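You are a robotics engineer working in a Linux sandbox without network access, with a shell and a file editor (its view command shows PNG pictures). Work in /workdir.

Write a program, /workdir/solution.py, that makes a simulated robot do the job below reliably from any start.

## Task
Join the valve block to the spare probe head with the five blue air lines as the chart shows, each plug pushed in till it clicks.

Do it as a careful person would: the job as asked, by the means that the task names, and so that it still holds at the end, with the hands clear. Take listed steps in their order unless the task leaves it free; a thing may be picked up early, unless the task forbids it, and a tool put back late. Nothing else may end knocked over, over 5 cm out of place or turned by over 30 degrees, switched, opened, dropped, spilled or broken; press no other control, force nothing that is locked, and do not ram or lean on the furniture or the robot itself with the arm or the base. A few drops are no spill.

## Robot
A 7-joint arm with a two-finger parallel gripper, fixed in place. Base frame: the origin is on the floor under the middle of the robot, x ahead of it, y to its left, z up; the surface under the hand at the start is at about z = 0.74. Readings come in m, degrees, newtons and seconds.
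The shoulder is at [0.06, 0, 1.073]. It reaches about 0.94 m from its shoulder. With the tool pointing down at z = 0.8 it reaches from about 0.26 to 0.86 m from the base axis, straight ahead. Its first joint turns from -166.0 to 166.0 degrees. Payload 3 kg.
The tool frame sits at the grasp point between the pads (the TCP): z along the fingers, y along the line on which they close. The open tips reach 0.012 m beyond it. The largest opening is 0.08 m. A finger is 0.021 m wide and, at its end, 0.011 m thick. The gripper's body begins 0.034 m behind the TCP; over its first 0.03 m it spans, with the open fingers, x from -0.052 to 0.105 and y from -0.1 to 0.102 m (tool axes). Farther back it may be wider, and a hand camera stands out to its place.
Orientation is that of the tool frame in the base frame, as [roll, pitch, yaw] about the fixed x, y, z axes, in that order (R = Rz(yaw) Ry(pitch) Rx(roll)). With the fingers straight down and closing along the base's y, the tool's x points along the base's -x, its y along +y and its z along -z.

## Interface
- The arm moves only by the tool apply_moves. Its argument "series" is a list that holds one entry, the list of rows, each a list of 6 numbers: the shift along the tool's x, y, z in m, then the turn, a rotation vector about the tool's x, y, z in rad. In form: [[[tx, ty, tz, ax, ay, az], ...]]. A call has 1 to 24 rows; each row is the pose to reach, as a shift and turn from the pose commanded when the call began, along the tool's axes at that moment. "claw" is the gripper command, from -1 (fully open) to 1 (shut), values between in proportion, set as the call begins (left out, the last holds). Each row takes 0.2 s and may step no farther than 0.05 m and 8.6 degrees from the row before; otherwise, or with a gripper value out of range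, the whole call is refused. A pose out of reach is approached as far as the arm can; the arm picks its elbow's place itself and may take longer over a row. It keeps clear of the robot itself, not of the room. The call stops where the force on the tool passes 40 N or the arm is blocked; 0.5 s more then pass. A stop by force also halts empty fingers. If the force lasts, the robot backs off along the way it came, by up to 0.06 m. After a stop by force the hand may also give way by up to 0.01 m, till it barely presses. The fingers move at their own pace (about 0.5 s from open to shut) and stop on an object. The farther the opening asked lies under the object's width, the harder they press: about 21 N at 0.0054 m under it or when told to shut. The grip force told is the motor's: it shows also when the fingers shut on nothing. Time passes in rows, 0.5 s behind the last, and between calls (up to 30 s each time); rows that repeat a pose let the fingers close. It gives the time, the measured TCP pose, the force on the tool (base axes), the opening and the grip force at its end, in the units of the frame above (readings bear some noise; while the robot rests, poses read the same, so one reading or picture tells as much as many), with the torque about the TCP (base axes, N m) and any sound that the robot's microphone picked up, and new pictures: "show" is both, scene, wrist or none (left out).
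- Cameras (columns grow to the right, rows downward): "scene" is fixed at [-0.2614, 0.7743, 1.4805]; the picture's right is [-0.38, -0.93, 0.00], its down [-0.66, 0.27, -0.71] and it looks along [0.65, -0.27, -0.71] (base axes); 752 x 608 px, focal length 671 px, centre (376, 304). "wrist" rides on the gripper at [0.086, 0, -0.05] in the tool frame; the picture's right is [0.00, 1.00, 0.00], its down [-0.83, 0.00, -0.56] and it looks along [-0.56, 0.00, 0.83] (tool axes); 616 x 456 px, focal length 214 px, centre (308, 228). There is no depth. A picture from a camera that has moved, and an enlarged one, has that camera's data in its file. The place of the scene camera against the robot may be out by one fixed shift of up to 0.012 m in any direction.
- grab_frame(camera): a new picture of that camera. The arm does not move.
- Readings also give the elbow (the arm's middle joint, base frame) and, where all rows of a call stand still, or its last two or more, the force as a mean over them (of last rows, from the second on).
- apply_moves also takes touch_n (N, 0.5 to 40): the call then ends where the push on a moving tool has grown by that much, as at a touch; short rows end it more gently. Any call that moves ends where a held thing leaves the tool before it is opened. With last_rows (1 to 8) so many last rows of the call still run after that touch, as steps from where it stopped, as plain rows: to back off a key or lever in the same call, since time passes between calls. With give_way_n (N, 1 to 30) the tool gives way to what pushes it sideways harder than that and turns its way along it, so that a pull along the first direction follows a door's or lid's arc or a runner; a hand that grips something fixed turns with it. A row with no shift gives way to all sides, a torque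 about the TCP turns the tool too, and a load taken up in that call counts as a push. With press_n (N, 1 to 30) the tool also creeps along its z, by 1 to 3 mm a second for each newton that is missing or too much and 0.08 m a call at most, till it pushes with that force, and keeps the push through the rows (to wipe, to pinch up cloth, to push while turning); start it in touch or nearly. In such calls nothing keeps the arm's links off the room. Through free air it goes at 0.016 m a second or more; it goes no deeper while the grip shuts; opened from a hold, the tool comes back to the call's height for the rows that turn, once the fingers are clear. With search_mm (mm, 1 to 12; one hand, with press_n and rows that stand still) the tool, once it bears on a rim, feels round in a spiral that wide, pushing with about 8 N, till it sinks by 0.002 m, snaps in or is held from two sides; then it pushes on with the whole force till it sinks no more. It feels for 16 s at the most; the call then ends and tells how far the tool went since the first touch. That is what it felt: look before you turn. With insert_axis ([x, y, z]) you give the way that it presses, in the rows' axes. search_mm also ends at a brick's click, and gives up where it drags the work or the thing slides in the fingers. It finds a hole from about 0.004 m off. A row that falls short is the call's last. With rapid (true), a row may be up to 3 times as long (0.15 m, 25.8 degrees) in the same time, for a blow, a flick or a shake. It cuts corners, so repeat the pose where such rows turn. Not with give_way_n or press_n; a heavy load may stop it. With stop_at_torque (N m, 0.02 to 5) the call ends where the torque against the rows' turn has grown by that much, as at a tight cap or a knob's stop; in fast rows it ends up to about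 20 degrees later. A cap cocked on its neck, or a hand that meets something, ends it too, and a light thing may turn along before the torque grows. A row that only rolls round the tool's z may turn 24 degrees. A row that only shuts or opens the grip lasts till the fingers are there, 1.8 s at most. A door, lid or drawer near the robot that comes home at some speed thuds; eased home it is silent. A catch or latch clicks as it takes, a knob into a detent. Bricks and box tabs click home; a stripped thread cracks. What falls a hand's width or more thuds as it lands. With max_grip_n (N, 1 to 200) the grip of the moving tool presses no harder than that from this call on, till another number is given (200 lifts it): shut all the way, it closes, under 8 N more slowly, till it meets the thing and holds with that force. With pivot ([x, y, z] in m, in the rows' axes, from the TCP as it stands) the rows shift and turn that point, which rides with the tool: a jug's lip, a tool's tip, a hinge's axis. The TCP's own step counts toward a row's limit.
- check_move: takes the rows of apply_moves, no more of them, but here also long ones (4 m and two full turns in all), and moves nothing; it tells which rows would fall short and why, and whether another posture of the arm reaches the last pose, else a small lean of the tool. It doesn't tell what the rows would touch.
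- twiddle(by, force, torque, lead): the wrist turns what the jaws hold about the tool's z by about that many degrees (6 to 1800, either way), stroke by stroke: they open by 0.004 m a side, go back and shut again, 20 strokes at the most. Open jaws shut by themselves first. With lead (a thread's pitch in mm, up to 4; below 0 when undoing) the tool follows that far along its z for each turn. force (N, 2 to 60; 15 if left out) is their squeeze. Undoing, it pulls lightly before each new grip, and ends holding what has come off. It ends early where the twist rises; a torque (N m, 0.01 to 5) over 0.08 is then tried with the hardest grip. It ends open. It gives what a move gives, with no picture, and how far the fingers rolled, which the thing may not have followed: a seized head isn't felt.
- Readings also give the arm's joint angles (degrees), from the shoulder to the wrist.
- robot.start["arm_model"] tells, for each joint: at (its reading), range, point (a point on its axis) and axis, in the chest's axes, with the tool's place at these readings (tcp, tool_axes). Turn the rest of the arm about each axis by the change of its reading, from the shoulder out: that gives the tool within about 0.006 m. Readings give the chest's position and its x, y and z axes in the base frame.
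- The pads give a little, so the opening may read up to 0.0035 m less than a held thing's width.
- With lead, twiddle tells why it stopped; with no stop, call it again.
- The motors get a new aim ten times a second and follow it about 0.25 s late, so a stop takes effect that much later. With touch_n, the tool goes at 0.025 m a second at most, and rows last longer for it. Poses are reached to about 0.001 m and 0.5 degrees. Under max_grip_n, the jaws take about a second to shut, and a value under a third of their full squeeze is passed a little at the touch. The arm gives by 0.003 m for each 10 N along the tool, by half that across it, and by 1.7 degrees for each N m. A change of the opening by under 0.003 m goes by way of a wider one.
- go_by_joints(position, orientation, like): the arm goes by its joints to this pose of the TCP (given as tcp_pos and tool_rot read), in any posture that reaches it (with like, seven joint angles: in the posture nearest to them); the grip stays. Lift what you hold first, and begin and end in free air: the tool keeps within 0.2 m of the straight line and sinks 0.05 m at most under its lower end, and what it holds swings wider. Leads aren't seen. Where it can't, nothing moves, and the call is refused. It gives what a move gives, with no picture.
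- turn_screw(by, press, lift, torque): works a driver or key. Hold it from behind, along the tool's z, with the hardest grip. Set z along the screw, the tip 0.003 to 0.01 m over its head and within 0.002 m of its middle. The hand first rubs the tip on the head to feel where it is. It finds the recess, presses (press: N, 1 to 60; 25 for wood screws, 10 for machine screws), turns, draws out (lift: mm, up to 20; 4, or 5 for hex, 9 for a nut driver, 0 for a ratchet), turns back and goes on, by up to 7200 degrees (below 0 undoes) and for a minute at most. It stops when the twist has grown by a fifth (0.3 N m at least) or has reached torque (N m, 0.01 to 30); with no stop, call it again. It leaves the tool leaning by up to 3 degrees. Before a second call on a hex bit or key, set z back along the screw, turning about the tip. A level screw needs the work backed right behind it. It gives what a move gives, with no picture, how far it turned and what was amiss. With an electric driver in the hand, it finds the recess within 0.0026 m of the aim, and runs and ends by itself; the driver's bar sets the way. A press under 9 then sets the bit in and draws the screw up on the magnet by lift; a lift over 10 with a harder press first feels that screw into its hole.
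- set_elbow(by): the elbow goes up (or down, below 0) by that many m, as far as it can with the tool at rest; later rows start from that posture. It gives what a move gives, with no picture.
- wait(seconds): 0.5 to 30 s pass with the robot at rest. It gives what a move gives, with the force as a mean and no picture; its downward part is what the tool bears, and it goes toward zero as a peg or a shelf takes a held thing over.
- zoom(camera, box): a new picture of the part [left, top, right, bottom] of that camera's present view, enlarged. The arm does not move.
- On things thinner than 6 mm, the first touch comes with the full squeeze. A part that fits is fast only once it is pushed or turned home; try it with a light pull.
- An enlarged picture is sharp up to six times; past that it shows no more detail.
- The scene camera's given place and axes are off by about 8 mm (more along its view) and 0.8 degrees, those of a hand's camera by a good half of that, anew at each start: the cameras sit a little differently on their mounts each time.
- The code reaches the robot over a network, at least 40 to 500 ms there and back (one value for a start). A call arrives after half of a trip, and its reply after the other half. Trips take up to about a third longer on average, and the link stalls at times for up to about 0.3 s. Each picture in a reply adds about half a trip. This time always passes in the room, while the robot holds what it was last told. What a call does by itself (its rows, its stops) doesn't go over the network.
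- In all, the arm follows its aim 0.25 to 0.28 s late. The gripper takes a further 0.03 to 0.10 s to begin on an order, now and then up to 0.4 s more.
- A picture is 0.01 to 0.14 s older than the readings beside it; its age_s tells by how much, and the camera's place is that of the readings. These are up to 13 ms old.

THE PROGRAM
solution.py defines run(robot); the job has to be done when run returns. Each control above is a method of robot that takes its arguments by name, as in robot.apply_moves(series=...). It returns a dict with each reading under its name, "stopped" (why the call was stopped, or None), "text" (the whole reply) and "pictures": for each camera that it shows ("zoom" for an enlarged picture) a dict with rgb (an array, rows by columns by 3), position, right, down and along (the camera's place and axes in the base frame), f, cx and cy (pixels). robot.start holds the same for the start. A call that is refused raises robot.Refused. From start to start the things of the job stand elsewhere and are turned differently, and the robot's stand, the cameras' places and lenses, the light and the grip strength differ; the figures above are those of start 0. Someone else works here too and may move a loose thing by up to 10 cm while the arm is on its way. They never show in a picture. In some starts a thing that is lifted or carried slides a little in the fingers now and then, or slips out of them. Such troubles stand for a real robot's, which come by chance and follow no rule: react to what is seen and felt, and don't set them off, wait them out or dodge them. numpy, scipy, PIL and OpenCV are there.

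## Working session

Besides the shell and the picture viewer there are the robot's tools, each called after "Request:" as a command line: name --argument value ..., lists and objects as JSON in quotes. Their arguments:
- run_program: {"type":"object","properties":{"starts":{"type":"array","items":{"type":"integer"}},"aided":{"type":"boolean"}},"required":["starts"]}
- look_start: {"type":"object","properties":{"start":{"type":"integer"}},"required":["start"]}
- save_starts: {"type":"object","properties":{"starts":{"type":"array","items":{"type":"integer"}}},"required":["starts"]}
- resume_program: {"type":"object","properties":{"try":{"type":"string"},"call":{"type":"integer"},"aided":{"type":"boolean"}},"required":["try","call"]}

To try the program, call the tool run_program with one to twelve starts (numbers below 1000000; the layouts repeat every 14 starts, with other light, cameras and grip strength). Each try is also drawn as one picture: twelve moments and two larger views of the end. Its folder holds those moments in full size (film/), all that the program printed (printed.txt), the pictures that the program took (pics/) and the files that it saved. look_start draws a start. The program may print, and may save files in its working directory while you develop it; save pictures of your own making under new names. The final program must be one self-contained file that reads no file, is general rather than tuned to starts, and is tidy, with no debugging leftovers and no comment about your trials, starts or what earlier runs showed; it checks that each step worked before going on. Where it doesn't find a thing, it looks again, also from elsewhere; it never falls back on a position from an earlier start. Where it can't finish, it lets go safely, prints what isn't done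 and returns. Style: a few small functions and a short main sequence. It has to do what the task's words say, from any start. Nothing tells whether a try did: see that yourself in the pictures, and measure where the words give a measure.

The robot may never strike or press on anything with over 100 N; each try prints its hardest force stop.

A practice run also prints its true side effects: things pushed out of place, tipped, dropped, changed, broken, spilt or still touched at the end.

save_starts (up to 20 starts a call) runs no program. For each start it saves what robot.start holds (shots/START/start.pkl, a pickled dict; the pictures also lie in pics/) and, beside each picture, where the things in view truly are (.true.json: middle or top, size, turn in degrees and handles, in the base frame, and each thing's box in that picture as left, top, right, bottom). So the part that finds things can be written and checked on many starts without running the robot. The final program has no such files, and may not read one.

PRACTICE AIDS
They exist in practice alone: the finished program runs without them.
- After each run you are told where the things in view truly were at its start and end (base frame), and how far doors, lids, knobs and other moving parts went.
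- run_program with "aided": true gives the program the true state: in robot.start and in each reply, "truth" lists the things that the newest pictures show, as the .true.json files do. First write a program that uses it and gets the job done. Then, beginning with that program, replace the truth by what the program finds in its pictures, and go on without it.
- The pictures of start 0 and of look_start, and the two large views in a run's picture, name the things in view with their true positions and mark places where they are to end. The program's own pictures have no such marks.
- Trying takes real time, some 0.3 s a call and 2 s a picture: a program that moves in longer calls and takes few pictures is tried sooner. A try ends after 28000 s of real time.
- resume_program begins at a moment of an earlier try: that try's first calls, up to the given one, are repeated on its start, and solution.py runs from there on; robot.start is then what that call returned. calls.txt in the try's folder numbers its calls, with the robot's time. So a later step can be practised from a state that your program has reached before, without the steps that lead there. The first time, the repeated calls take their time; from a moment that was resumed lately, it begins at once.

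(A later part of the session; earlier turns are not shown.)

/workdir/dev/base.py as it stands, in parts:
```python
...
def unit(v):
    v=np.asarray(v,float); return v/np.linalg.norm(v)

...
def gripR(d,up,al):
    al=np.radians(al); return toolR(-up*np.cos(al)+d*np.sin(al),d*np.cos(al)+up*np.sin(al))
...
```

View /workdir/v/a.png

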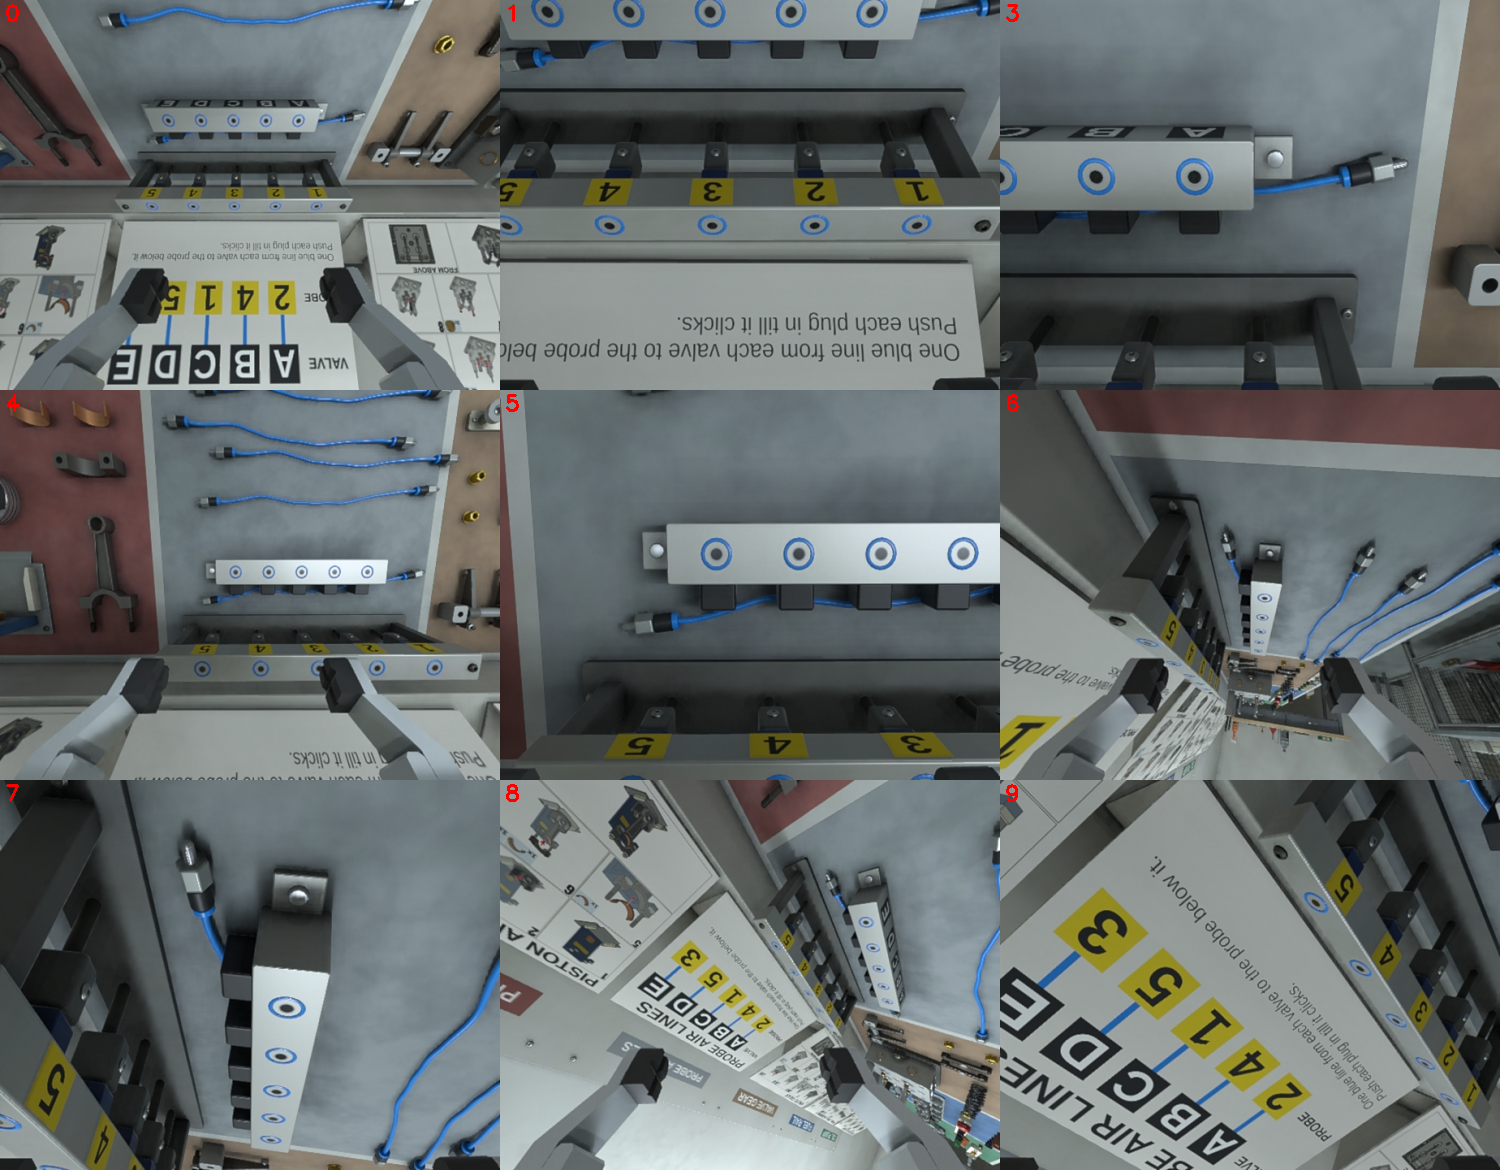

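```bash
cd /workdir; python3 -c "
import pickle,cv2,numpy as np
P=pickle.load(open('runs/004_start0/ex1.pkl','rb'))
o=[]
for i in (5,9):
    f=P[i][1]['rgb'][0:330,170:370].astype(np.float32)
    b=(f[...,2]-f[...,0])/(f[...,2]+f[...,0]+20)
    g=np.log(f.mean(2)+5)
    o+= [f[...,::-1].astype(np.uint8),np.dstack([np.clip(b*350+30,0,255).astype(np.uint8)]*3),np.dstack([np.clip((g-1.5)*65,0,255).astype(np.uint8)]*3)]
    print(P[i][1]['rgb'][285,215:232].T); print(P[i][1]['rgb'][255:272,270].T)
im=np.vstack([np.hstack(o[:3]),np.hstack(o[3:])])
cv2.imwrite('v/a.png',cv2.resize(im,None,fx=2.2,fy=2.2,interpolation=cv2.INTER_NEAREST))
"
```

```text
[[33 30 28 27 23 20 33 76 93 91 90 91 90 92 92 92 92]
 [36 35 33 32 29 24 36 79 96 94 93 94 93 94 94 94 96]
 [42 43 43 41 37 31 41 81 97 94 93 94 93 95 94 95 97]]
[[ 43  36  50  66  63  42  30  28  28  30  30  29  30  28  28  28  28]
 [ 80  77  94 110 108  90  83  83  83  85  85  85  86  84  84  85  84]
 [126 129 147 163 162 147 141 142 142 144 144 144 144 143 143 143 142]]
[[ 27  56  56  55  54  51  54 112 176 179 177 180 178 137  74  38  36]
 [ 28  57  56  57  56  51  49 101 159 159 156 160 159 123  65  35  35]
 [ 30  60  59  59  57  48  29  45  65  44  35  42  54  46  23  20  34]]
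[[ 7  6  7 11 12 13 14 15 14 15 15 17 16 16 15 15 17]
 [29 32 34 38 40 41 43 43 42 42 43 44 44 45 44 44 46]
 [51 56 61 66 69 72 73 73 72 73 74 76 75 76 75 76 78]]
```

View /workdir/v/a.png

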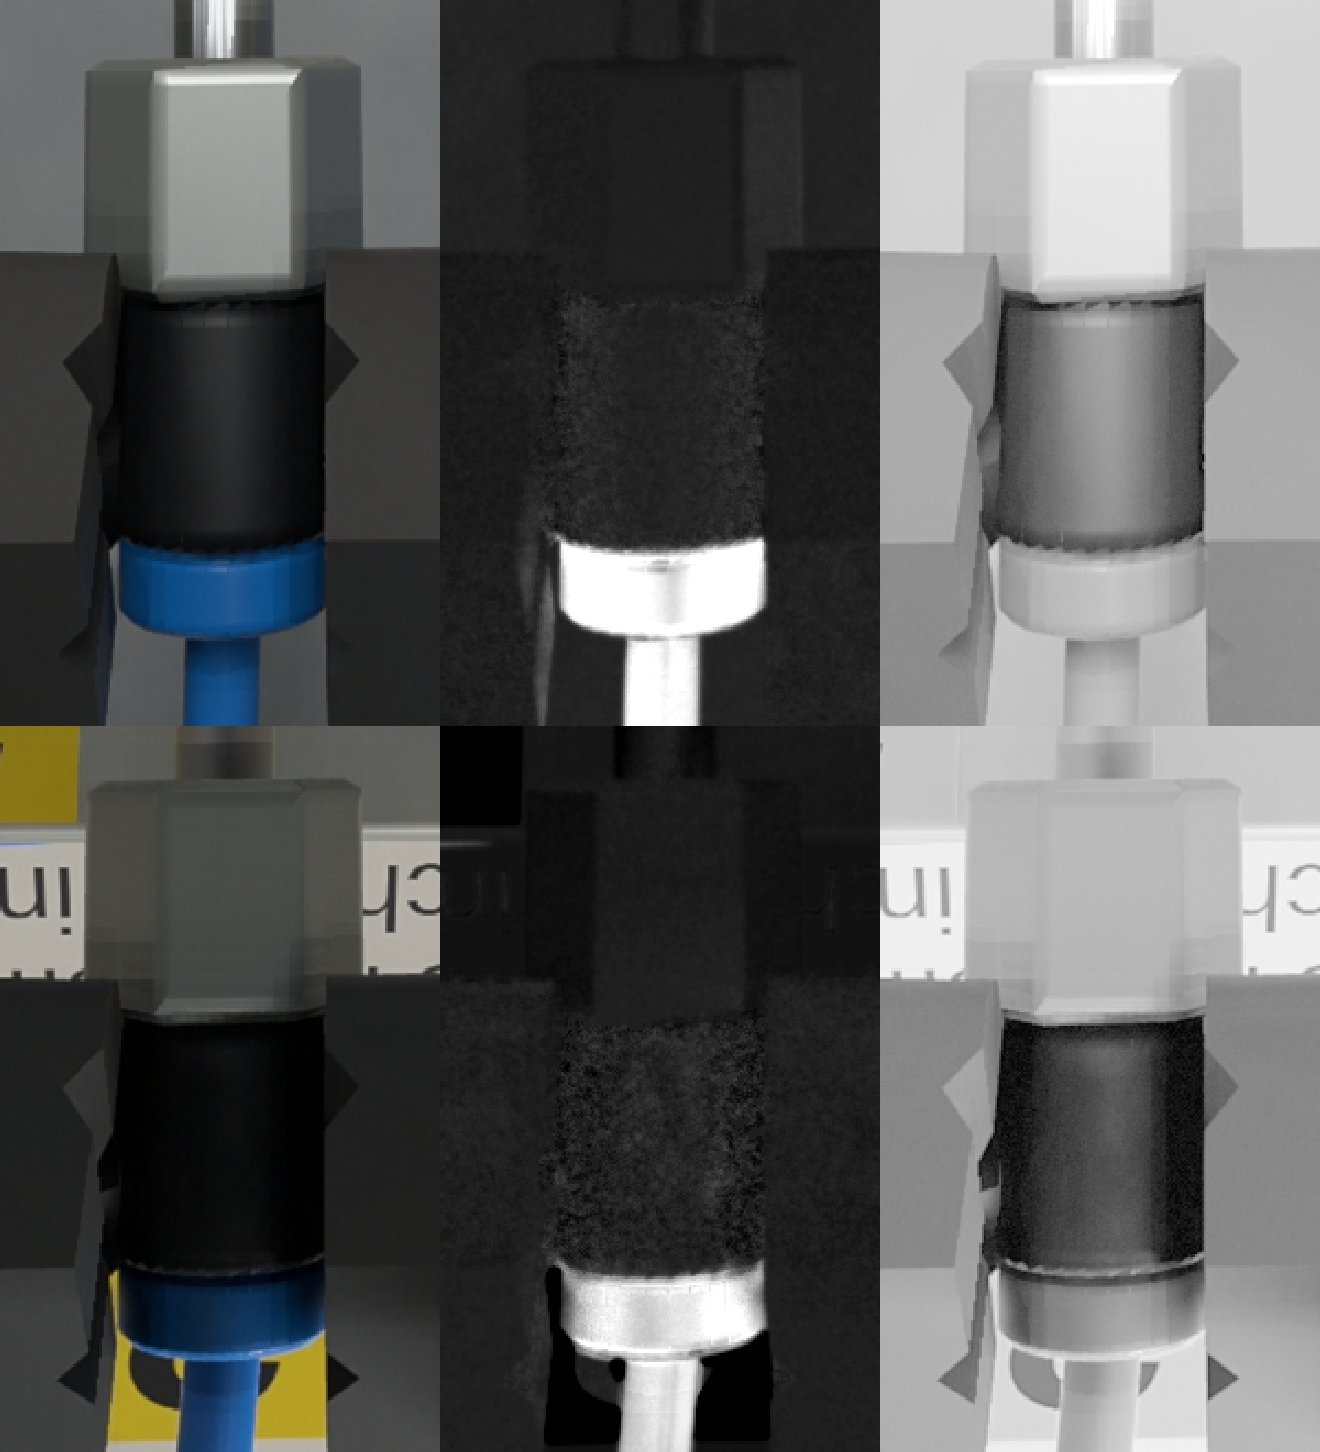

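```bash
cd /workdir; cat > dev/kin.py <<'EOF'
import sys; sys.path.insert(0,'dev')
from base import *
from scipy.optimize import least_squares
d=pickle.load(open('shots/0/start.pkl','rb')); M=d['arm_model']; CH=np.array([0,0,1.0733])
at=np.radians(M['at']); rng=np.radians(M['range']); PT=np.array(M['point'])+CH; AX=np.array([unit(a) for a in M['axis']]); T0=np.array(M['tcp'])+CH
R0=Rot.from_matrix(np.array(M['tool_axes']).T).as_matrix()
def fk(q,full=False):
    R=np.eye(3); t=np.zeros(3); pts=[];axs=[]
    for k in range(7):
        pts.append(R@PT[k]+t); axs.append(R@AX[k])
        Q=cv2.Rodrigues(AX[k]*(q[k]-at[k]))[0]
        t=t+R@(PT[k]-Q@PT[k]); R=R@Q
    if full: return R@T0+t,R@R0,np.array(pts),np.array(axs)
    return R@T0+t,R@R0
def ik(p,R,q0,it=60):
    q=q0.copy()
    for _ in range(it):
        t,Rt,pts,axs=fk(q,True)
        e=np.r_[p-t,0.3*Rot.from_matrix(R@Rt.T).as_rotvec()]
        if np.linalg.norm(e)<2e-4: return q
        J=np.vstack([np.cross(axs,t-pts).T,0.3*axs.T])
        dq=J.T@np.linalg.solve(J@J.T+1e-4*np.eye(6),e); dq*=min(1,0.4/np.abs(dq).max())
        q=np.clip(q+dq,rng[:,0],rng[:,1])
    return None
def best(p,R,n=25):
    g=np.random.default_rng(0); out=[]
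    for _ in range(n):
        q0=np.r_[np.arctan2(p[1],p[0]-0.06),0.4,0,2,0,0.8,0]+g.normal(size=7)*[0.6,0.3,0.8,0.3,1.2,0.5,1.0]
        q=ik(p,R,np.clip(q0,rng[:,0],rng[:,1]))
        if q is not None: out.append((np.degrees(np.minimum(q-rng[:,0],rng[:,1]-q).min()),np.degrees(q).round(),fk(q,True)[2][3][2].round(2)))
    return max(out,key=lambda o:o[0]) if out else None
if __name__=='__main__':
    Bn=pickle.load(open('dev/benches.pkl','rb'))
    for i in (0,3,5,13):
        o,u=Bn[i]; u=np.r_[u,0]; v=np.cross(Z,u); O=np.r_[o,0.74]; W=lambda a,b,c:O+a*u+b*v+c*Z
        print('layout',i)
        for name,p,R in [('valveA',W(-0.096,-0.009,0.055),gripR(-Z,-v,45)),('valveE',W(0.096,-0.009,0.055),gripR(-Z,-v,45)),('valveE hi',W(0.096,-0.009,0.15),gripR(-Z,-v,45)),
            ('probe1',W(-0.128,0.086,0.13),gripR(-Z,-v,45)),('probe5',W(0.128,0.086,0.13),gripR(-Z,-v,45)),
            ('tail',W(0.1,-0.22,0.016),gripR(-v,Z,45)),('tailA',W(-0.15,-0.15,0.016),gripR(-v,Z,45)),('+u',W(0.2,-0.24,0.016),gripR(u,Z,45)),('-u',W(-0.2,-0.05,0.016),gripR(-u,Z,45)),
            ('hang',W(0.1,-0.22,0.38),gripR(-v,Z,0)),('hang45',W(0.1,-0.22,0.38),gripR(-v,Z,45)),('hang45A',W(-0.15,-0.1,0.38),gripR(-v,Z,45)),('over',W(0,-0.08,0.22),gripR(-v,Z,20))]:
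            print('  ',name,best(p,R))
EOF
python3 dev/kin.py
```

```text
layout 0
   valveA (np.float64(30.233285435142374), array([111.,  68., -37.,  91.,  66.,  -3., -10.]), np.float64(1.13))
   valveE (np.float64(27.01617348216632), array([100.,  60., -40.,  96., 137.,   8., -93.]), np.float64(1.18))
   valveE hi (np.float64(32.86118490367899), array([ 96.,  44., -33., 101., 119.,  -0., -87.]), np.float64(1.25))
   probe1 (np.float64(40.18577858844247), array([ 69.,  59.,   1.,  68., -60.,  20.,  75.]), np.float64(1.17))
   probe5 (np.float64(39.11992465071376), array([ 87.,  57., -33.,  86.,  90.,   6., -57.]), np.float64(1.19))
   tail (np.float64(53.6951354399447), array([ 58.,  45.,   0., 101.,   9.,  78.,   7.]), np.float64(1.24))
   tailA None
   +u (np.float64(45.42618094814578), array([  7.,  52.,  55., 129., -87.,  86., -13.]), np.float64(1.23))
   -u (np.float64(38.0210271837599), array([73., 61.,  3., 76., 67., 40., 65.]), np.float64(1.15))
   hang (np.float64(48.999507960395015), array([ 10., -19.,  47., 125.,  15.,  69.,   3.]), np.float64(1.39))
   hang45 (np.float64(61.31012624372539), array([ 21.,  22.,  44.,  89.,   0., 118.,  22.]), np.float64(1.34))
   hang45A None
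   over (np.float64(62.93174869163242), array([67., 36., -3., 80.,  8., 83., 16.]), np.float64(1.28))
layout 3
   valveA (np.float64(17.146146562716435), array([103.,  62., -52., 118., 147.,   0., -70.]), np.float64(1.18))
   valveE (np.float64(7.851858602583578), array([   8.,   20.,    6.,  143., -156.,   29., -193.]), np.float64(1.34))
   valveE hi (np.float64(7.613489420224237), array([ 103.,   36.,  -74.,  144.,  156.,   13., -111.]), np.float64(1.32))
   probe1 (np.float64(27.708186705333432), array([ 89.,  51., -46., 116.,  82.,  -5., -20.]), np.float64(1.23))
   probe5 (np.float64(12.399618679080925), array([  73.,   36.,  -56.,  129.,  152.,   13., -116.]), np.float64(1.3))
   tail (np.float64(28.888821963459456), array([ 75.,  38., -49., 145.,  46.,  69., -20.]), np.float64(1.29))
   tailA (np.float64(59.22231710687135), array([ 36.,  40.,   4., 113.,  27.,  67.,  20.]), np.float64(1.26))
   +u (np.float64(10.843847974664934), array([-48.,  41.,  60., 163., -88.,  79.,   9.]), np.float64(1.29))
   -u (np.float64(54.598926947858054), array([ 22.,  39.,  20., 119., 101.,  24.,  28.]), np.float64(1.27))
   hang (np.float64(18.658846258423452), array([-17., -66.,  29., 155.,  27.,  88.,  -5.]), np.float64(1.27))
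   hang45 (np.float64(39.34248225624797), array([-28., -30.,  37., 135.,  18., 116.,  -1.]), np.float64(1.38))
   hang45A (np.float64(73.19563849726023), array([ -6.,  19.,  46.,  95.,  16., 106.,  43.]), np.float64(1.35))
   over (np.float64(41.64864994293686), array([114.,  30., -92., 132.,  36.,  75.,  -2.]), np.float64(1.35))
layout 5
   valveA (np.float64(21.718769728070335), array([135.,  58., -39., 117.,  64., -11.,   7.]), np.float64(1.19))
   valveE (np.float64(6.496044196883901), array([138.,  59., -56., 126., 158.,  14., -92.]), np.float64(1.2))
   valveE hi (np.float64(18.744853674386807), array([145.,  47., -65., 132., 139.,   8., -82.]), np.float64(1.26))
   probe1 (np.float64(34.51708251319377), array([121.,  49., -46., 108., -28.,   2.,  79.]), np.float64(1.24))
   probe5 (np.float64(22.80205691194306), array([117.,  45., -50., 115., 141.,   6., -97.]), np.float64(1.26))
   tail (np.float64(41.92966661247793), array([122.,  44., -48., 132.,  50.,  77., -14.]), np.float64(1.26))
   tailA (np.float64(48.445561107378275), array([84., 51.,  3., 92., 27., 76., 26.]), np.float64(1.21))
   +u (np.float64(23.359275103790537), array([ 14.,  42.,  57., 151., -76.,  79.,   8.]), np.float64(1.28))
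   -u (np.float64(53.24345577434726), array([ 94.,  46.,  -6., 104., 100.,  34.,  46.]), np.float64(1.23))
   hang (np.float64(27.791764276712843), array([ 31., -51.,  37., 146.,  28.,  80.,   6.]), np.float64(1.32))
   hang45 (np.float64(50.186182049542175), array([ 24., -15.,  40., 124.,  21., 112.,  14.]), np.float64(1.39))
   hang45A (np.float64(62.483677836554854), array([ 61.,  35.,  32.,  68.,  15., 112.,  50.]), np.float64(1.29))
   over (np.float64(55.391772248411854), array([103.,  13., -28., 119.,  17.,  69.,  20.]), np.float64(1.37))
layout 13
   valveA (np.float64(29.67800903551456), array([134.,  60., -48., 108., -21.,   4.,  89.]), np.float64(1.19))
   valveE (np.float64(19.456153931384133), array([138.,  62., -50., 113., 145.,   1., -73.]), np.float64(1.18))
   valveE hi (np.float64(17.581071957220402), array([-41., -40., 124., 141.,  11., -15.,  43.]), np.float64(1.29))
   probe1 (np.float64(42.76321071879221), array([117.,  56., -38.,  89., -21.,  16.,  76.]), np.float64(1.2))
   probe5 (np.float64(28.359659352509727), array([119.,  49., -42., 106., 121.,  -5., -70.]), np.float64(1.23))
   tail (np.float64(50.650759235139965), array([104.,  37., -23., 123.,  41.,  70.,   5.]), np.float64(1.28))
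   tailA (np.float64(34.549861462735365), array([90., 64.,  3., 65., 29., 84., 36.]), np.float64(1.14))
   +u (np.float64(36.06910752246147), array([ 34.,  46.,  54., 138., -65.,  81.,   9.]), np.float64(1.26))
   -u (np.float64(43.162883046096034), array([91., 56.,  6., 86., 86., 23., 61.]), np.float64(1.18))
   hang (np.float64(37.26662056751476), array([ 39., -37.,  42., 137.,  25.,  74.,  24.]), np.float64(1.36))
   hang45 (np.float64(58.74304054104555), array([ 29.,  -4.,  47., 115.,  25., 107.,  29.]), np.float64(1.39))
   hang45A None
   over (np.float64(69.4644187524322), array([ 94.,  22., -12., 105.,  17.,  71.,  30.]), np.float64(1.34))
```

```bash
cd /workdir; mkdir -p src; cat > src/a_head.py <<'EOF'
"""Joins the valve block to the probe head with the five air lines, as the chart shows.

Work is done in the bench frame: its origin lies on the bench under the middle valve,
x runs along the valves, y toward the probe head and z up. Lengths are in metres.
"""
from dataclasses import dataclass

import cv2
import numpy as np
from scipy import ndimage
from scipy.optimize import least_squares, linear_sum_assignment
from scipy.spatial.transform import Rotation

X, Y, Z = np.eye(3)
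BENCH_HEIGHT = 0.74
PORTS = np.array([[0.048 * k, 0.0, 0.036] for k in range(-2, 3)]
                 + [[0.064 * k, 0.095, 0.112] for k in range(-2, 3)])
RING_RADIUS = 0.008

# A plug is placed by its grip point, on its axis in the black sleeve.
# Its parts: from, to (toward the tip), radius, how blue, how dark.
PLUG_PARTS = [(0.019, 0.029, 0.0025, 0, 0), (0.007, 0.019, 0.007, 0, 0), (-0.005, 0.007, 0.006, 0, 1),
              (-0.009, -0.005, 0.0055, 1, 0), (-0.015, -0.009, 0.002, 1, 0)]
TIP, NIPPLE, LYING_HEIGHT, HOSE = 0.029, 0.010, 0.0065, 0.31

CAMERA_PLACE = np.array([0.086, 0.0, -0.05])
CAMERA_AXES = np.array([[0.0, 1.0, 0.0], [-0.827, 0.0, -0.562], [-0.562, 0.0, 0.827]])


class Setback(Exception):
    """A step did not work out."""


@dataclass
class Plug:
    point: np.ndarray
    axis: np.ndarray
    score: float = 1.0


def unit(v):
    return np.asarray(v, float) / np.linalg.norm(v, axis=-1, keepdims=True)


def level(azimuth):
    """The level direction at this many degrees from x."""
    a = np.radians(azimuth)
    return np.stack([np.cos(a), np.sin(a), np.zeros_like(a)], -1)


def azimuth_of(v):
    return np.degrees(np.arctan2(v[1], v[0]))


def turn(axis, degrees):
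    return Rotation.from_rotvec(np.radians(degrees) * np.asarray(axis, float)).as_matrix()


def tool_axes(azimuth, lean):
    """Tool axes with the camera toward azimuth and the fingers leaning that way from straight down."""
    return turn(Z, azimuth) @ np.diag([1.0, -1.0, -1.0]) @ turn(Y, lean)


EOF
cat > src/b_view.py <<'EOF'
# ---------------------------------------------------------------- pictures

class View:
    """A picture and its camera; axes holds the rows right, down and along."""

    def __init__(self, rgb, place, axes, focal, centre):
        self.rgb, self.place, self.axes, self.focal, self.centre = rgb, place, axes, focal, centre
        colour = rgb.astype(np.float32)
        tint = (colour[..., 2] - colour[..., 0]) / (colour[..., 2] + colour[..., 0] + 20)
        self.tint = tint - np.median(np.append(tint[np.abs(tint) < 0.22], 0))
        self.blue = np.clip((self.tint - 0.12) / 0.24, 0, 1).astype(np.float32)
        self.value = colour.max(2)

    def project(self, points):
        local = (points - self.place) @ self.axes.T
        return self.centre + self.focal * local[..., :2] / np.maximum(local[..., 2:], 1e-3)

    def on_level(self, pixels, height):
        rays = (pixels - self.centre) / self.focal @ self.axes[:2] + self.axes[2]
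        return self.place + rays * (height - self.place[2]) / np.minimum(rays[..., 2:], -1e-3)

    def sample(self, image, points):
        """The image's values at a two-dimensional array of points; 0 outside the picture."""
        pixels = (self.project(points) - 0.5).astype(np.float32)
        return cv2.remap(image, pixels[..., 0], pixels[..., 1], cv2.INTER_LINEAR)

    def darkness(self, light):
        return (np.clip((0.62 - self.value / light) / 0.2, 0, 1) * (1 - self.blue)).astype(np.float32)


def patch(centre, across, up, half_width, half_height, step):
    """A grid of points in a plane, as rows from the top."""
    a = np.arange(-round(half_width / step), round(half_width / step) + 1) * step
    b = np.arange(round(half_height / step), -round(half_height / step) - 1, -1) * step
    return centre + a[None, :, None] * across + b[:, None, None] * up


def remounted(place, axes, mount):
    """A camera's place and axes after a shift and turn along its own axes."""
    return place + mount[:3] @ axes, Rotation.from_rotvec(mount[3:]).as_matrix() @ axes


# ---------------------------------------------------------------- the fixture

def ring_response(tint, step):
    """High where a level picture shows a blue ring with no blue in or around it."""
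    def around(radius):
        shifts = level(np.arange(0.0, 360, 30))[:, :2] * radius / step
        return np.stack([cv2.warpAffine(tint, np.c_[np.eye(2), s], tint.shape[::-1]) for s in shifts])
    on = around(RING_RADIUS)
    return np.minimum(np.sort(on - around(0.013), 0)[2:8].mean(0), np.sort(on, 0)[3] - cv2.blur(tint, (3, 3)))


def port_row_guesses(peaks, ports):
    """Origins and x axes under which two of the peaks are ports of this row."""
    pitch = ports[1, 0] - ports[0, 0]
    for a in peaks:
        for b in peaks:
            n = round(np.linalg.norm(b - a) / pitch)
            if 2 <= n <= 4 and abs(np.linalg.norm(b - a) - n * pitch) < 0.006:
                axes = turn(Z, azimuth_of(b - a))
                for first in range(5 - n):
                    yield ((a + b) / 2 - axes @ (ports[first] + ports[first + n]) / 2), axes


def find_fixture(view, height, step=0.0015, reach=0.6):
    """Origin and axes of the bench frame in the view's frame, or None."""
    middle = view.on_level(view.centre, height)
    responses, guesses = [], []
    for ports in (PORTS[:5], PORTS[5:]):
        grid = patch(middle + ports[0, 2] * Z, X, Y, reach, reach, step)
        response = ring_response(view.sample(view.tint.astype(np.float32), grid), step)
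        responses.append(ndimage.maximum_filter(response, 7))
        tops = (response == responses[-1]) & (response > 0.02)
        guesses += port_row_guesses(grid[tops][np.argsort(-response[tops])[:12]], ports)

    def support(guess):
        cells = ((guess[0] + PORTS @ guess[1].T - middle)[:, :2] * [1, -1] + reach) / step
        cells = np.clip(np.round(cells).astype(int), 0, len(responses[0]) - 1)
        found = np.array([responses[k // 5][row, col] for k, (col, row) in enumerate(cells)])
        return np.clip(found / 0.06, 0, 1).sum() + 0.1 * found.sum()

    best = max(guesses, key=support, default=None)
    return best if best is not None and support(best) > 5.5 else None


def ring_pixel(view, port, step=0.00025):
    """Where the picture shows the middle of the ring expected near port, or None."""
    grid = patch(port, X, Y, 0.023, 0.023, step)
    radius = np.linalg.norm(patch(np.zeros(3), X, Y, 0.012, 0.012, step), axis=2)
    model = np.exp(-((radius - RING_RADIUS) / 0.0012) ** 2).astype(np.float32)
    match = cv2.matchTemplate(view.sample(view.tint.astype(np.float32), grid), model, cv2.TM_CCOEFF_NORMED)
    if match.max() < 0.72:
        return None
    row, col = ndimage.center_of_mass(np.maximum(match - 0.85 * match.max(), 0))
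    return view.project(port + step * ((col - len(match) // 2) * X - (row - len(match) // 2) * Y))


def calibrate(views):
    """The hand camera's mount error and the true ports, from rings seen in several poses."""
    seen = [(view, k, ring_pixel(view, port)) for view in views for k, port in enumerate(PORTS)]
    seen = [s for s in seen if s[2] is not None]
    if len(seen) < 5 * len(views):
        raise Setback("too few ports are in view")

    def ports_of(q):
        return np.vstack([PORTS[:5] @ turn(Z, q[9]).T + q[6:9], PORTS[5:] @ turn(Z, q[13]).T + q[10:13]])

    def misfit(q):
        ports, errors = ports_of(q), []
        for view, k, pixel in seen:
            place, axes = remounted(view.place, view.axes, q[:6])
            local = axes @ (ports[k] - place)
            errors += list((view.centre + view.focal * local[:2] / local[2] - pixel) / 0.3)
        return np.r_[errors, q[:3] / 0.004, q[3:6] / 0.008, (q[8] - q[12]) / 0.001]

    fit = least_squares(misfit, np.zeros(14), loss="soft_l1", x_scale=[1e-3] * 9 + [0.1] + [1e-3] * 3 + [0.1])
    log("calibrate", len(seen), np.round(np.std(fit.fun), 2), np.round(fit.x * 1000, 1))
    if np.median(np.abs(fit.fun)) > 2:
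        raise Setback("the views of the ports disagree")
    return fit.x[:6], ports_of(fit.x)


EOF
cat > src/d_plugs.py <<'EOF'
# ---------------------------------------------------------------- plugs

def plug_likeness(view, blue, dark, points, axes):
    """For each of the points and each of the axes, how well a plug there explains the picture."""
    points, axes = points[:, None], axes[None]
    side = unit(np.cross(axes, view.place - points))
    top = np.cross(side, axes)

    def mean(image, along, radius, *angles):
        spots = [points + s * axes + radius * (np.cos(a) * top + np.sin(a) * side)
                 for s in along for a in np.radians(angles)]
        return np.mean([view.sample(image, spot) for spot in spots], 0)

    collet = np.minimum(mean(blue, [-0.007], 0.0055, -45, -25), mean(blue, [-0.007], 0.0055, 25, 45))
    sleeve = mean(dark, [-0.003, 0.0, 0.003], 0.006, -45, -20, 20, 45)
    nut = 1 - mean(np.maximum(blue, dark), [0.011, 0.015], 0.007, -25, 0, 25)
    hose = mean(blue, [-0.016, -0.020], 0.001, -90, 90)
    beside = 1 - mean(dark, [-0.007, 0.001], 0.0105, -90, 90)
    return collet * sleeve * (0.3 + 0.7 * nut) * (0.5 + 0.5 * hose) * (0.5 + 0.5 * beside)


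def spot_plugs(view, height=LYING_HEIGHT):
    """The plugs that lie about level at this height, likeliest first."""
    blue = cv2.GaussianBlur(view.blue, (0, 0), 0.6)
    dark = cv2.GaussianBlur(view.darkness(np.percentile(view.value, 60)), (0, 0), 0.6)
    grid = patch(np.array([0.0, -0.09, height]), X, Y, 0.33, 0.22, 0.001)
    near = ndimage.maximum_filter(cv2.blur(view.sample(blue, grid), (3, 3)), 21) > 0.5
    points = grid[near & (cv2.blur(view.sample(dark, grid), (5, 5)) > 0.5)][:30000]
    if len(points) == 0:
        return []
    axes = level(np.arange(0.0, 360, 10))
    likeness = np.vstack([plug_likeness(view, blue, dark, part, axes)
                          for part in np.array_split(points, 1 + len(points) // 3000)])
    plugs = []
    for k in np.argsort(-likeness.max(1)):
        if likeness[k].max() < 0.25:
            break
        if all(np.linalg.norm(points[k] - plug.point) > 0.010 for plug in plugs):
            plugs.append(Plug(points[k], axes[likeness[k].argmax()], likeness[k].max()))
    return plugs


class Closeup:
    """The part of a view around a plug, at a fixed scale, to be compared with the plug's model."""
    SIZE, PER_METRE = 200, 4000

    def __init__(self, view, point):
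        self.view = view
        self.zoom = self.PER_METRE * ((point - view.place) @ view.axes[2]) / view.focal
        self.middle = view.project(point)
        shift = self.SIZE / 2 - 0.5 - self.zoom * (self.middle - 0.5)
        warp = np.c_[self.zoom * np.eye(2), shift]
        blue, value = (cv2.warpAffine(image, warp, (self.SIZE,) * 2) for image in (view.blue, view.value))
        light = 0.7 * np.median(value[blue > 0.8]) if (blue > 0.8).sum() > 50 else np.percentile(value, 60)
        dark = cv2.warpAffine(view.darkness(light), warp, (self.SIZE,) * 2)
        self.seen = cv2.GaussianBlur(np.dstack([blue, dark]), (0, 0), 1.5)[::2, ::2]

    def drawn(self, plug):
        """The plug's blue, dark and whole outline as the camera would show them."""
        side = unit(np.cross(plug.axis, self.view.place - plug.point))
        circle = level(np.arange(0.0, 360, 15))[:, :2] @ np.array([side, np.cross(side, plug.axis)])
        eye = (self.view.place - plug.point) @ plug.axis
        image = np.zeros((self.SIZE, self.SIZE, 3), np.uint8)
        for start, end, radius, blue, dark in sorted(PLUG_PARTS, key=lambda p: -max(p[0] - eye, eye - p[1])):
            rim = plug.point + np.vstack([s * plug.axis + (radius - 0.0001) * circle for s in (start, end)])
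            pixels = (self.view.project(rim) - self.middle) * self.zoom + self.SIZE / 2 - 0.5
            hull = cv2.convexHull(np.round(np.clip(pixels, -1e4, 1e4) * 16).astype(np.int32))
            cv2.fillConvexPoly(image, hull, (255 * blue, 255 * dark, 255), cv2.LINE_AA, 4)
        return cv2.GaussianBlur(image.astype(np.float32) / 255, (0, 0), 2.0)[::2, ::2]

    def agreement(self, plug):
        """The share of the plug's blue or of its dark, whichever is less, that the picture shows."""
        drawn = self.drawn(plug)[..., :2]
        return (np.minimum(drawn, self.seen).sum((0, 1)) / (drawn.sum((0, 1)) + 1e-6)).min()


def descend(errors, steps, rounds=12):
    """Damped Gauss-Newton from zero, with differences taken over the given steps."""
    q = np.zeros(len(steps))
    now, damping = errors(q), 0.01
    for _ in range(rounds):
        slopes = np.array([(errors(q + s) - errors(q - s)) / 2 for s in np.diag(steps)])
        normal = slopes @ slopes.T
        for _ in range(5):
            move = -np.linalg.solve(normal + damping * np.diag(np.diag(normal) + 1e-6), slopes @ now)
            then = errors(q + move * steps)
            if then @ then < now @ now:
                break
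            damping *= 5
        else:
            break
        q, now, damping = q + move * steps, then, damping / 5
        if np.abs(move).max() < 0.05:
            break
    return q


def fit_plug(views, plug):
    """The plug's pose refined in one or more views, and how well they agree with it."""
    closeups = [Closeup(view, plug.point) for view in views]
    side = unit(np.cross(Z, plug.axis))

    def posed(q):
        return Plug(plug.point + q[:3], unit(plug.axis + q[3] * side + q[4] * Z))

    def errors(q):
        trial = posed(q)
        parts = [(c.drawn(trial)[..., :2] - c.seen).ravel() for c in closeups]
        return np.concatenate(parts + [[q[2] / 0.002, q[4] / 0.05]])

    best = posed(descend(errors, np.array([0.0003, 0.0003, 0.0003, 0.03, 0.03])))
    best.score = min(c.agreement(best) for c in closeups)
    return best


EOF
cat > dev/t1.py <<'EOF'
import pickle,time,sys
exec(''.join(open(f'src/{n}.py').read() for n in ('a_head','b_view','d_plugs')))
def log(*a): print(*a)
def mk(p,origin,axes,mount=np.zeros(6)):
    pl,ax=remounted(np.array(p['position']),np.array([p['right'],p['down'],p['along']]),mount)
    return View(p['rgb'],(pl-origin)@axes,ax@axes,p['f'],np.array([p['cx'],p['cy']]))
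P=pickle.load(open('runs/003_start0/ex1.pkl','rb')); P2=pickle.load(open('runs/002_start0/ex1.pkl','rb'))
t=time.time(); o,A=find_fixture(mk(P[6][1],np.zeros(3),np.eye(3)),0.74); print(o,azimuth_of(A[:,0]),time.time()-t)
m,ports=calibrate([mk(P[i][1],o,A) for i in (1,3,5,7)]); print(o+ports@A.T)
m,ports=calibrate([mk(P[i][1],o,A) for i in (1,3,5,7,9,11)]); print(o+ports@A.T)
ims=[];V={}
for k,e in enumerate([P[6],P2[2],P2[4],P2[5],P2[7],P2[10]]):
    v=mk(e[1],o,A,m); V[k]=v; t=time.time(); pl=spot_plugs(v); t1=time.time()-t
    im=v.rgb[...,::-1].copy(); print(k,round(t1,2))
    for p in pl:
        t=time.time(); q=fit_plug([v],p)
        print('   ',p.point.round(3),round(azimuth_of(p.axis)),round(p.score,2),'->',(q.point*1000).round(1),round(azimuth_of(q.axis),1),q.axis[2].round(2),round(q.score,2),(o+A@(q.point+0.01*q.axis)).round(4),round(time.time()-t,2))
        a,b=v.project(np.array([q.point,q.point+TIP*q.axis])).astype(int); cv2.line(im,tuple(a),tuple(b),(0,0,255),1)
    ims.append(im)
q=fit_plug([V[2],V[4]],Plug(np.array([-0.092,-0.168,0.0065]),level(175.))); print(q)
cv2.imwrite('v/a.png',np.vstack([np.hstack(ims[k:k+2]) for k in (0,2,4)]))
EOF
python3 dev/t1.py
```

```text
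[0.37378211 0.63819958 0.74      ] -45.00000000000003 0.8080151081085205
calibrate 30 0.45 [  5.8   3.    1.4   1.2 -12.9   1.  -10.5   4.5   0.3 189.  -10.5   4.5
   0.3 207.8]
[[0.30147658 0.7164906  0.77626506]
 [0.33552949 0.68266163 0.77626506]
 [0.36958241 0.64883267 0.77626506]
 [0.40363532 0.6150037  0.77626506]
 [0.43768823 0.58117473 0.77626506]
 [0.34560383 0.80637535 0.85229328]
 [0.39102248 0.76128492 0.85229328]
 [0.43644113 0.71619449 0.85229328]
 [0.48185977 0.67110406 0.85229328]
 [0.52727842 0.62601364 0.85229328]]
calibrate 41 0.77 [ 5.50e+00  2.40e+00  1.60e+00  2.10e+00 -1.05e+01 -8.00e-01 -9.60e+00
  4.10e+00 -1.00e-01  7.79e+01 -9.50e+00  4.10e+00 -1.00e-01  2.08e+02]
[[0.30190433 0.71572749 0.77593809]
 [0.33589158 0.68183255 0.77593809]
 [0.36987883 0.64793761 0.77593809]
 [0.40386608 0.61404268 0.77593809]
 [0.43785333 0.58014774 0.77593809]
 [0.34605528 0.80536284 0.85189197]
 [0.39147406 0.76027255 0.85189197]
 [0.43689285 0.71518226 0.85189197]
 [0.48231163 0.67009198 0.85189197]
 [0.52773042 0.62500169 0.85189197]]
0 0.15
    [ 0.159 -0.228  0.006] 0 0.87 -> [ 156.6 -227.1    8. ] -5.1 -0.2 0.83 [0.3302 0.3594 0.7459] 0.11
    [ 0.093 -0.04   0.006] 0 0.83 -> [ 91.6 -39.5   6.4] 3.7 -0.25 0.75 [0.4179 0.5391 0.7439] 0.14
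    [ 0.112 -0.162  0.006] -10 0.83 -> [ 111.2 -161.3    5.7] -6.7 -0.24 0.77 [0.3443 0.4378 0.7433] 0.11
    [ 0.109 -0.09   0.006] 0 0.82 -> [107.8 -89.8   5.1] -0.4 -0.23 0.74 [0.3934 0.4915 0.7428] 0.11
    [ 0.218 -0.208  0.006] -10 0.8 -> [ 216.3 -207.7    6.2] -9.7 -0.16 0.8 [0.3855 0.3303 0.7445] 0.09
    [-0.1   -0.167  0.006] 170 0.62 -> [ -99.3 -167.6    4.1] 174.6 -0.21 0.54 [0.1788 0.5974 0.742 ] 0.12
    [-0.162 -0.222  0.006] 180 0.48 -> [-160.  -222.2    4.7] -178.7 -0.22 0.51 [0.0964 0.6009 0.7424] 0.15
    [-0.207 -0.143  0.006] 170 0.4 -> [-206.2 -144.     4.9] 178.5 -0.22 0.4 [0.1195 0.6892 0.7426] 0.09
1 0.14
    [ 0.217 -0.208  0.006] -10 0.92 -> [ 215.3 -207.4    6.6] -7.0 -0.13 0.85 [0.3855 0.3315 0.7453] 0.11
    [ 0.112 -0.162  0.006] -10 0.92 -> [ 110.6 -161.1    6.5] -4.1 -0.18 0.84 [0.3445 0.4386 0.7446] 0.13
    [ 0.108 -0.089  0.006] 0 0.87 -> [107.2 -89.    5.5] 3.3 -0.21 0.82 [0.394  0.4929 0.7434] 0.12
    [ 0.093 -0.04   0.006] 0 0.83 -> [ 91.6 -39.    6. ] 8.1 -0.22 0.78 [0.4188 0.54   0.7437] 0.11
    [-0.162 -0.221  0.006] 170 0.47 -> [-161.6 -221.8    3.2] 176.9 -0.18 0.45 [0.0961 0.603  0.7415] 0.13
    [-0.101 -0.165  0.006] 160 0.33 -> [-100.2 -167.1    4.4] 172.4 -0.18 0.55 [0.1788 0.5988 0.7426] 0.14
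2 0.17
    [ 0.108 -0.089  0.006] 0 0.98 -> [107.3 -89.4   6. ] -0.1 -0.07 0.92 [0.3935 0.492  0.7453] 0.1
    [ 0.092 -0.04   0.006] 0 0.97 -> [ 91.5 -39.8   6.9] 1.9 -0.09 0.92 [0.4176 0.5386 0.746 ] 0.09
    [ 0.111 -0.162  0.006] -10 0.95 -> [ 111.4 -161.2    5.6] -4.3 -0.06 0.93 [0.3451 0.4379 0.7451] 0.09
    [-0.101 -0.166  0.006] 170 0.67 -> [ -99.9 -167.1    6.3] 171.2 -0.05 0.67 [0.1791 0.5987 0.7457] 0.09
    [-0.227 -0.058  0.006] -170 0.41 -> [-226.7  -55.8    4.4] -179.2 -0.11 0.43 [0.1669 0.7659 0.7433] 0.15
    [-0.207 -0.142  0.006] 170 0.37 -> [-206.2 -143.8    5.3] 173.9 -0.16 0.51 [0.1201 0.69   0.7437] 0.14
    [-0.212 -0.096  0.006] -170 0.3 -> [-212.2  -93.1    4. ] 179.7 -0.1 0.45 [0.1509 0.7295 0.7429] 0.14
3 0.29
    [-0.101 -0.167  0.006] 170 0.98 -> [-100.  -167.3    3.9] 172.0 -0.11 0.81 [0.1789 0.5985 0.7428] 0.17
    [ 0.093 -0.04   0.006] 0 0.57 -> [ 89.1 -40.4   8.1] 4.9 -0.13 0.81 [0.4158 0.5402 0.7468] 0.13
    [ 0.109 -0.091  0.006] -10 0.56 -> [106.2 -89.5   6.6] 1.8 -0.11 0.82 [0.3928 0.493  0.7455] 0.13
    [ 0.072 -0.05   0.006] -140 0.47 -> [ 71.9 -49.5   6.6] -143.3 0.31 0.0 [0.3802 0.5537 0.7497] 0.22
    [ 0.092 -0.1    0.006] -130 0.46 -> [ 96.7 -97.7   2.5] -139.9 0.18 0.01 [0.3632 0.5015 0.7444] 0.21
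    [ 0.087 -0.05   0.006] -80 0.4 -> [101.5 -40.   -2.1] -60.1 0.11 0.31 [0.4147 0.5286 0.739 ] 0.2
    [-0.228 -0.058  0.006] -170 0.39 -> [-227.2  -55.3    4. ] 178.3 -0.15 0.49 [0.1673 0.7669 0.7425] 0.17
    [ 0.102 -0.1    0.006] -80 0.35 -> [105.5 -91.6   6.9] -14.2 -0.12 0.54 [0.3887 0.4903 0.7457] 0.2
    [-0.213 -0.096  0.006] -170 0.29 -> [-211.8  -93.2    5.3] 177.9 -0.13 0.54 [0.1514 0.7293 0.7439] 0.14
    [-0.208 -0.142  0.006] 170 0.28 -> [-207.6 -143.9    5.2] 176.0 -0.11 0.56 [0.1187 0.6907 0.7441] 0.11
4 0.12
    [-0.1   -0.167  0.006] 170 1.0 -> [-100.2 -167.3    6.3] 171.8 -0.08 0.9 [0.1786 0.5987 0.7455] 0.06
    [-0.207 -0.143  0.006] 170 0.66 -> [-206.6 -144.3    7.5] 176.2 -0.01 0.68 [0.1191 0.6898 0.7474] 0.14
    [-0.226 -0.057  0.006] 180 0.57 -> [-225.6  -57.8    7.6] -176.0 -0.05 0.68 [0.1659 0.7634 0.7472] 0.08
    [-0.21  -0.095  0.006] 180 0.54 -> [-210.5  -94.8    8.3] -177.6 -0.04 0.67 [0.1505 0.7268 0.748 ] 0.14
5 0.12
    [ 0.107 -0.089  0.006] 0 1.0 -> [106.4 -90.8   8.2] -2.6 -0.04 0.95 [0.3915 0.4914 0.7478] 0.11
    [ 0.092 -0.04   0.006] 0 0.98 -> [ 91.  -42.4   9.7] 0.2 -0.08 0.93 [0.4152 0.5369 0.749 ] 0.11
    [ 0.11  -0.162  0.006] -10 0.96 -> [ 110.9 -161.3    5.5] -4.4 -0.02 0.94 [0.3447 0.4382 0.7453] 0.11
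Plug(point=array([-0.09605344, -0.16789644,  0.00356596]), axis=array([-0.96048682,  0.13441969, -0.24371379]), score=np.float32(0.46396583))
```

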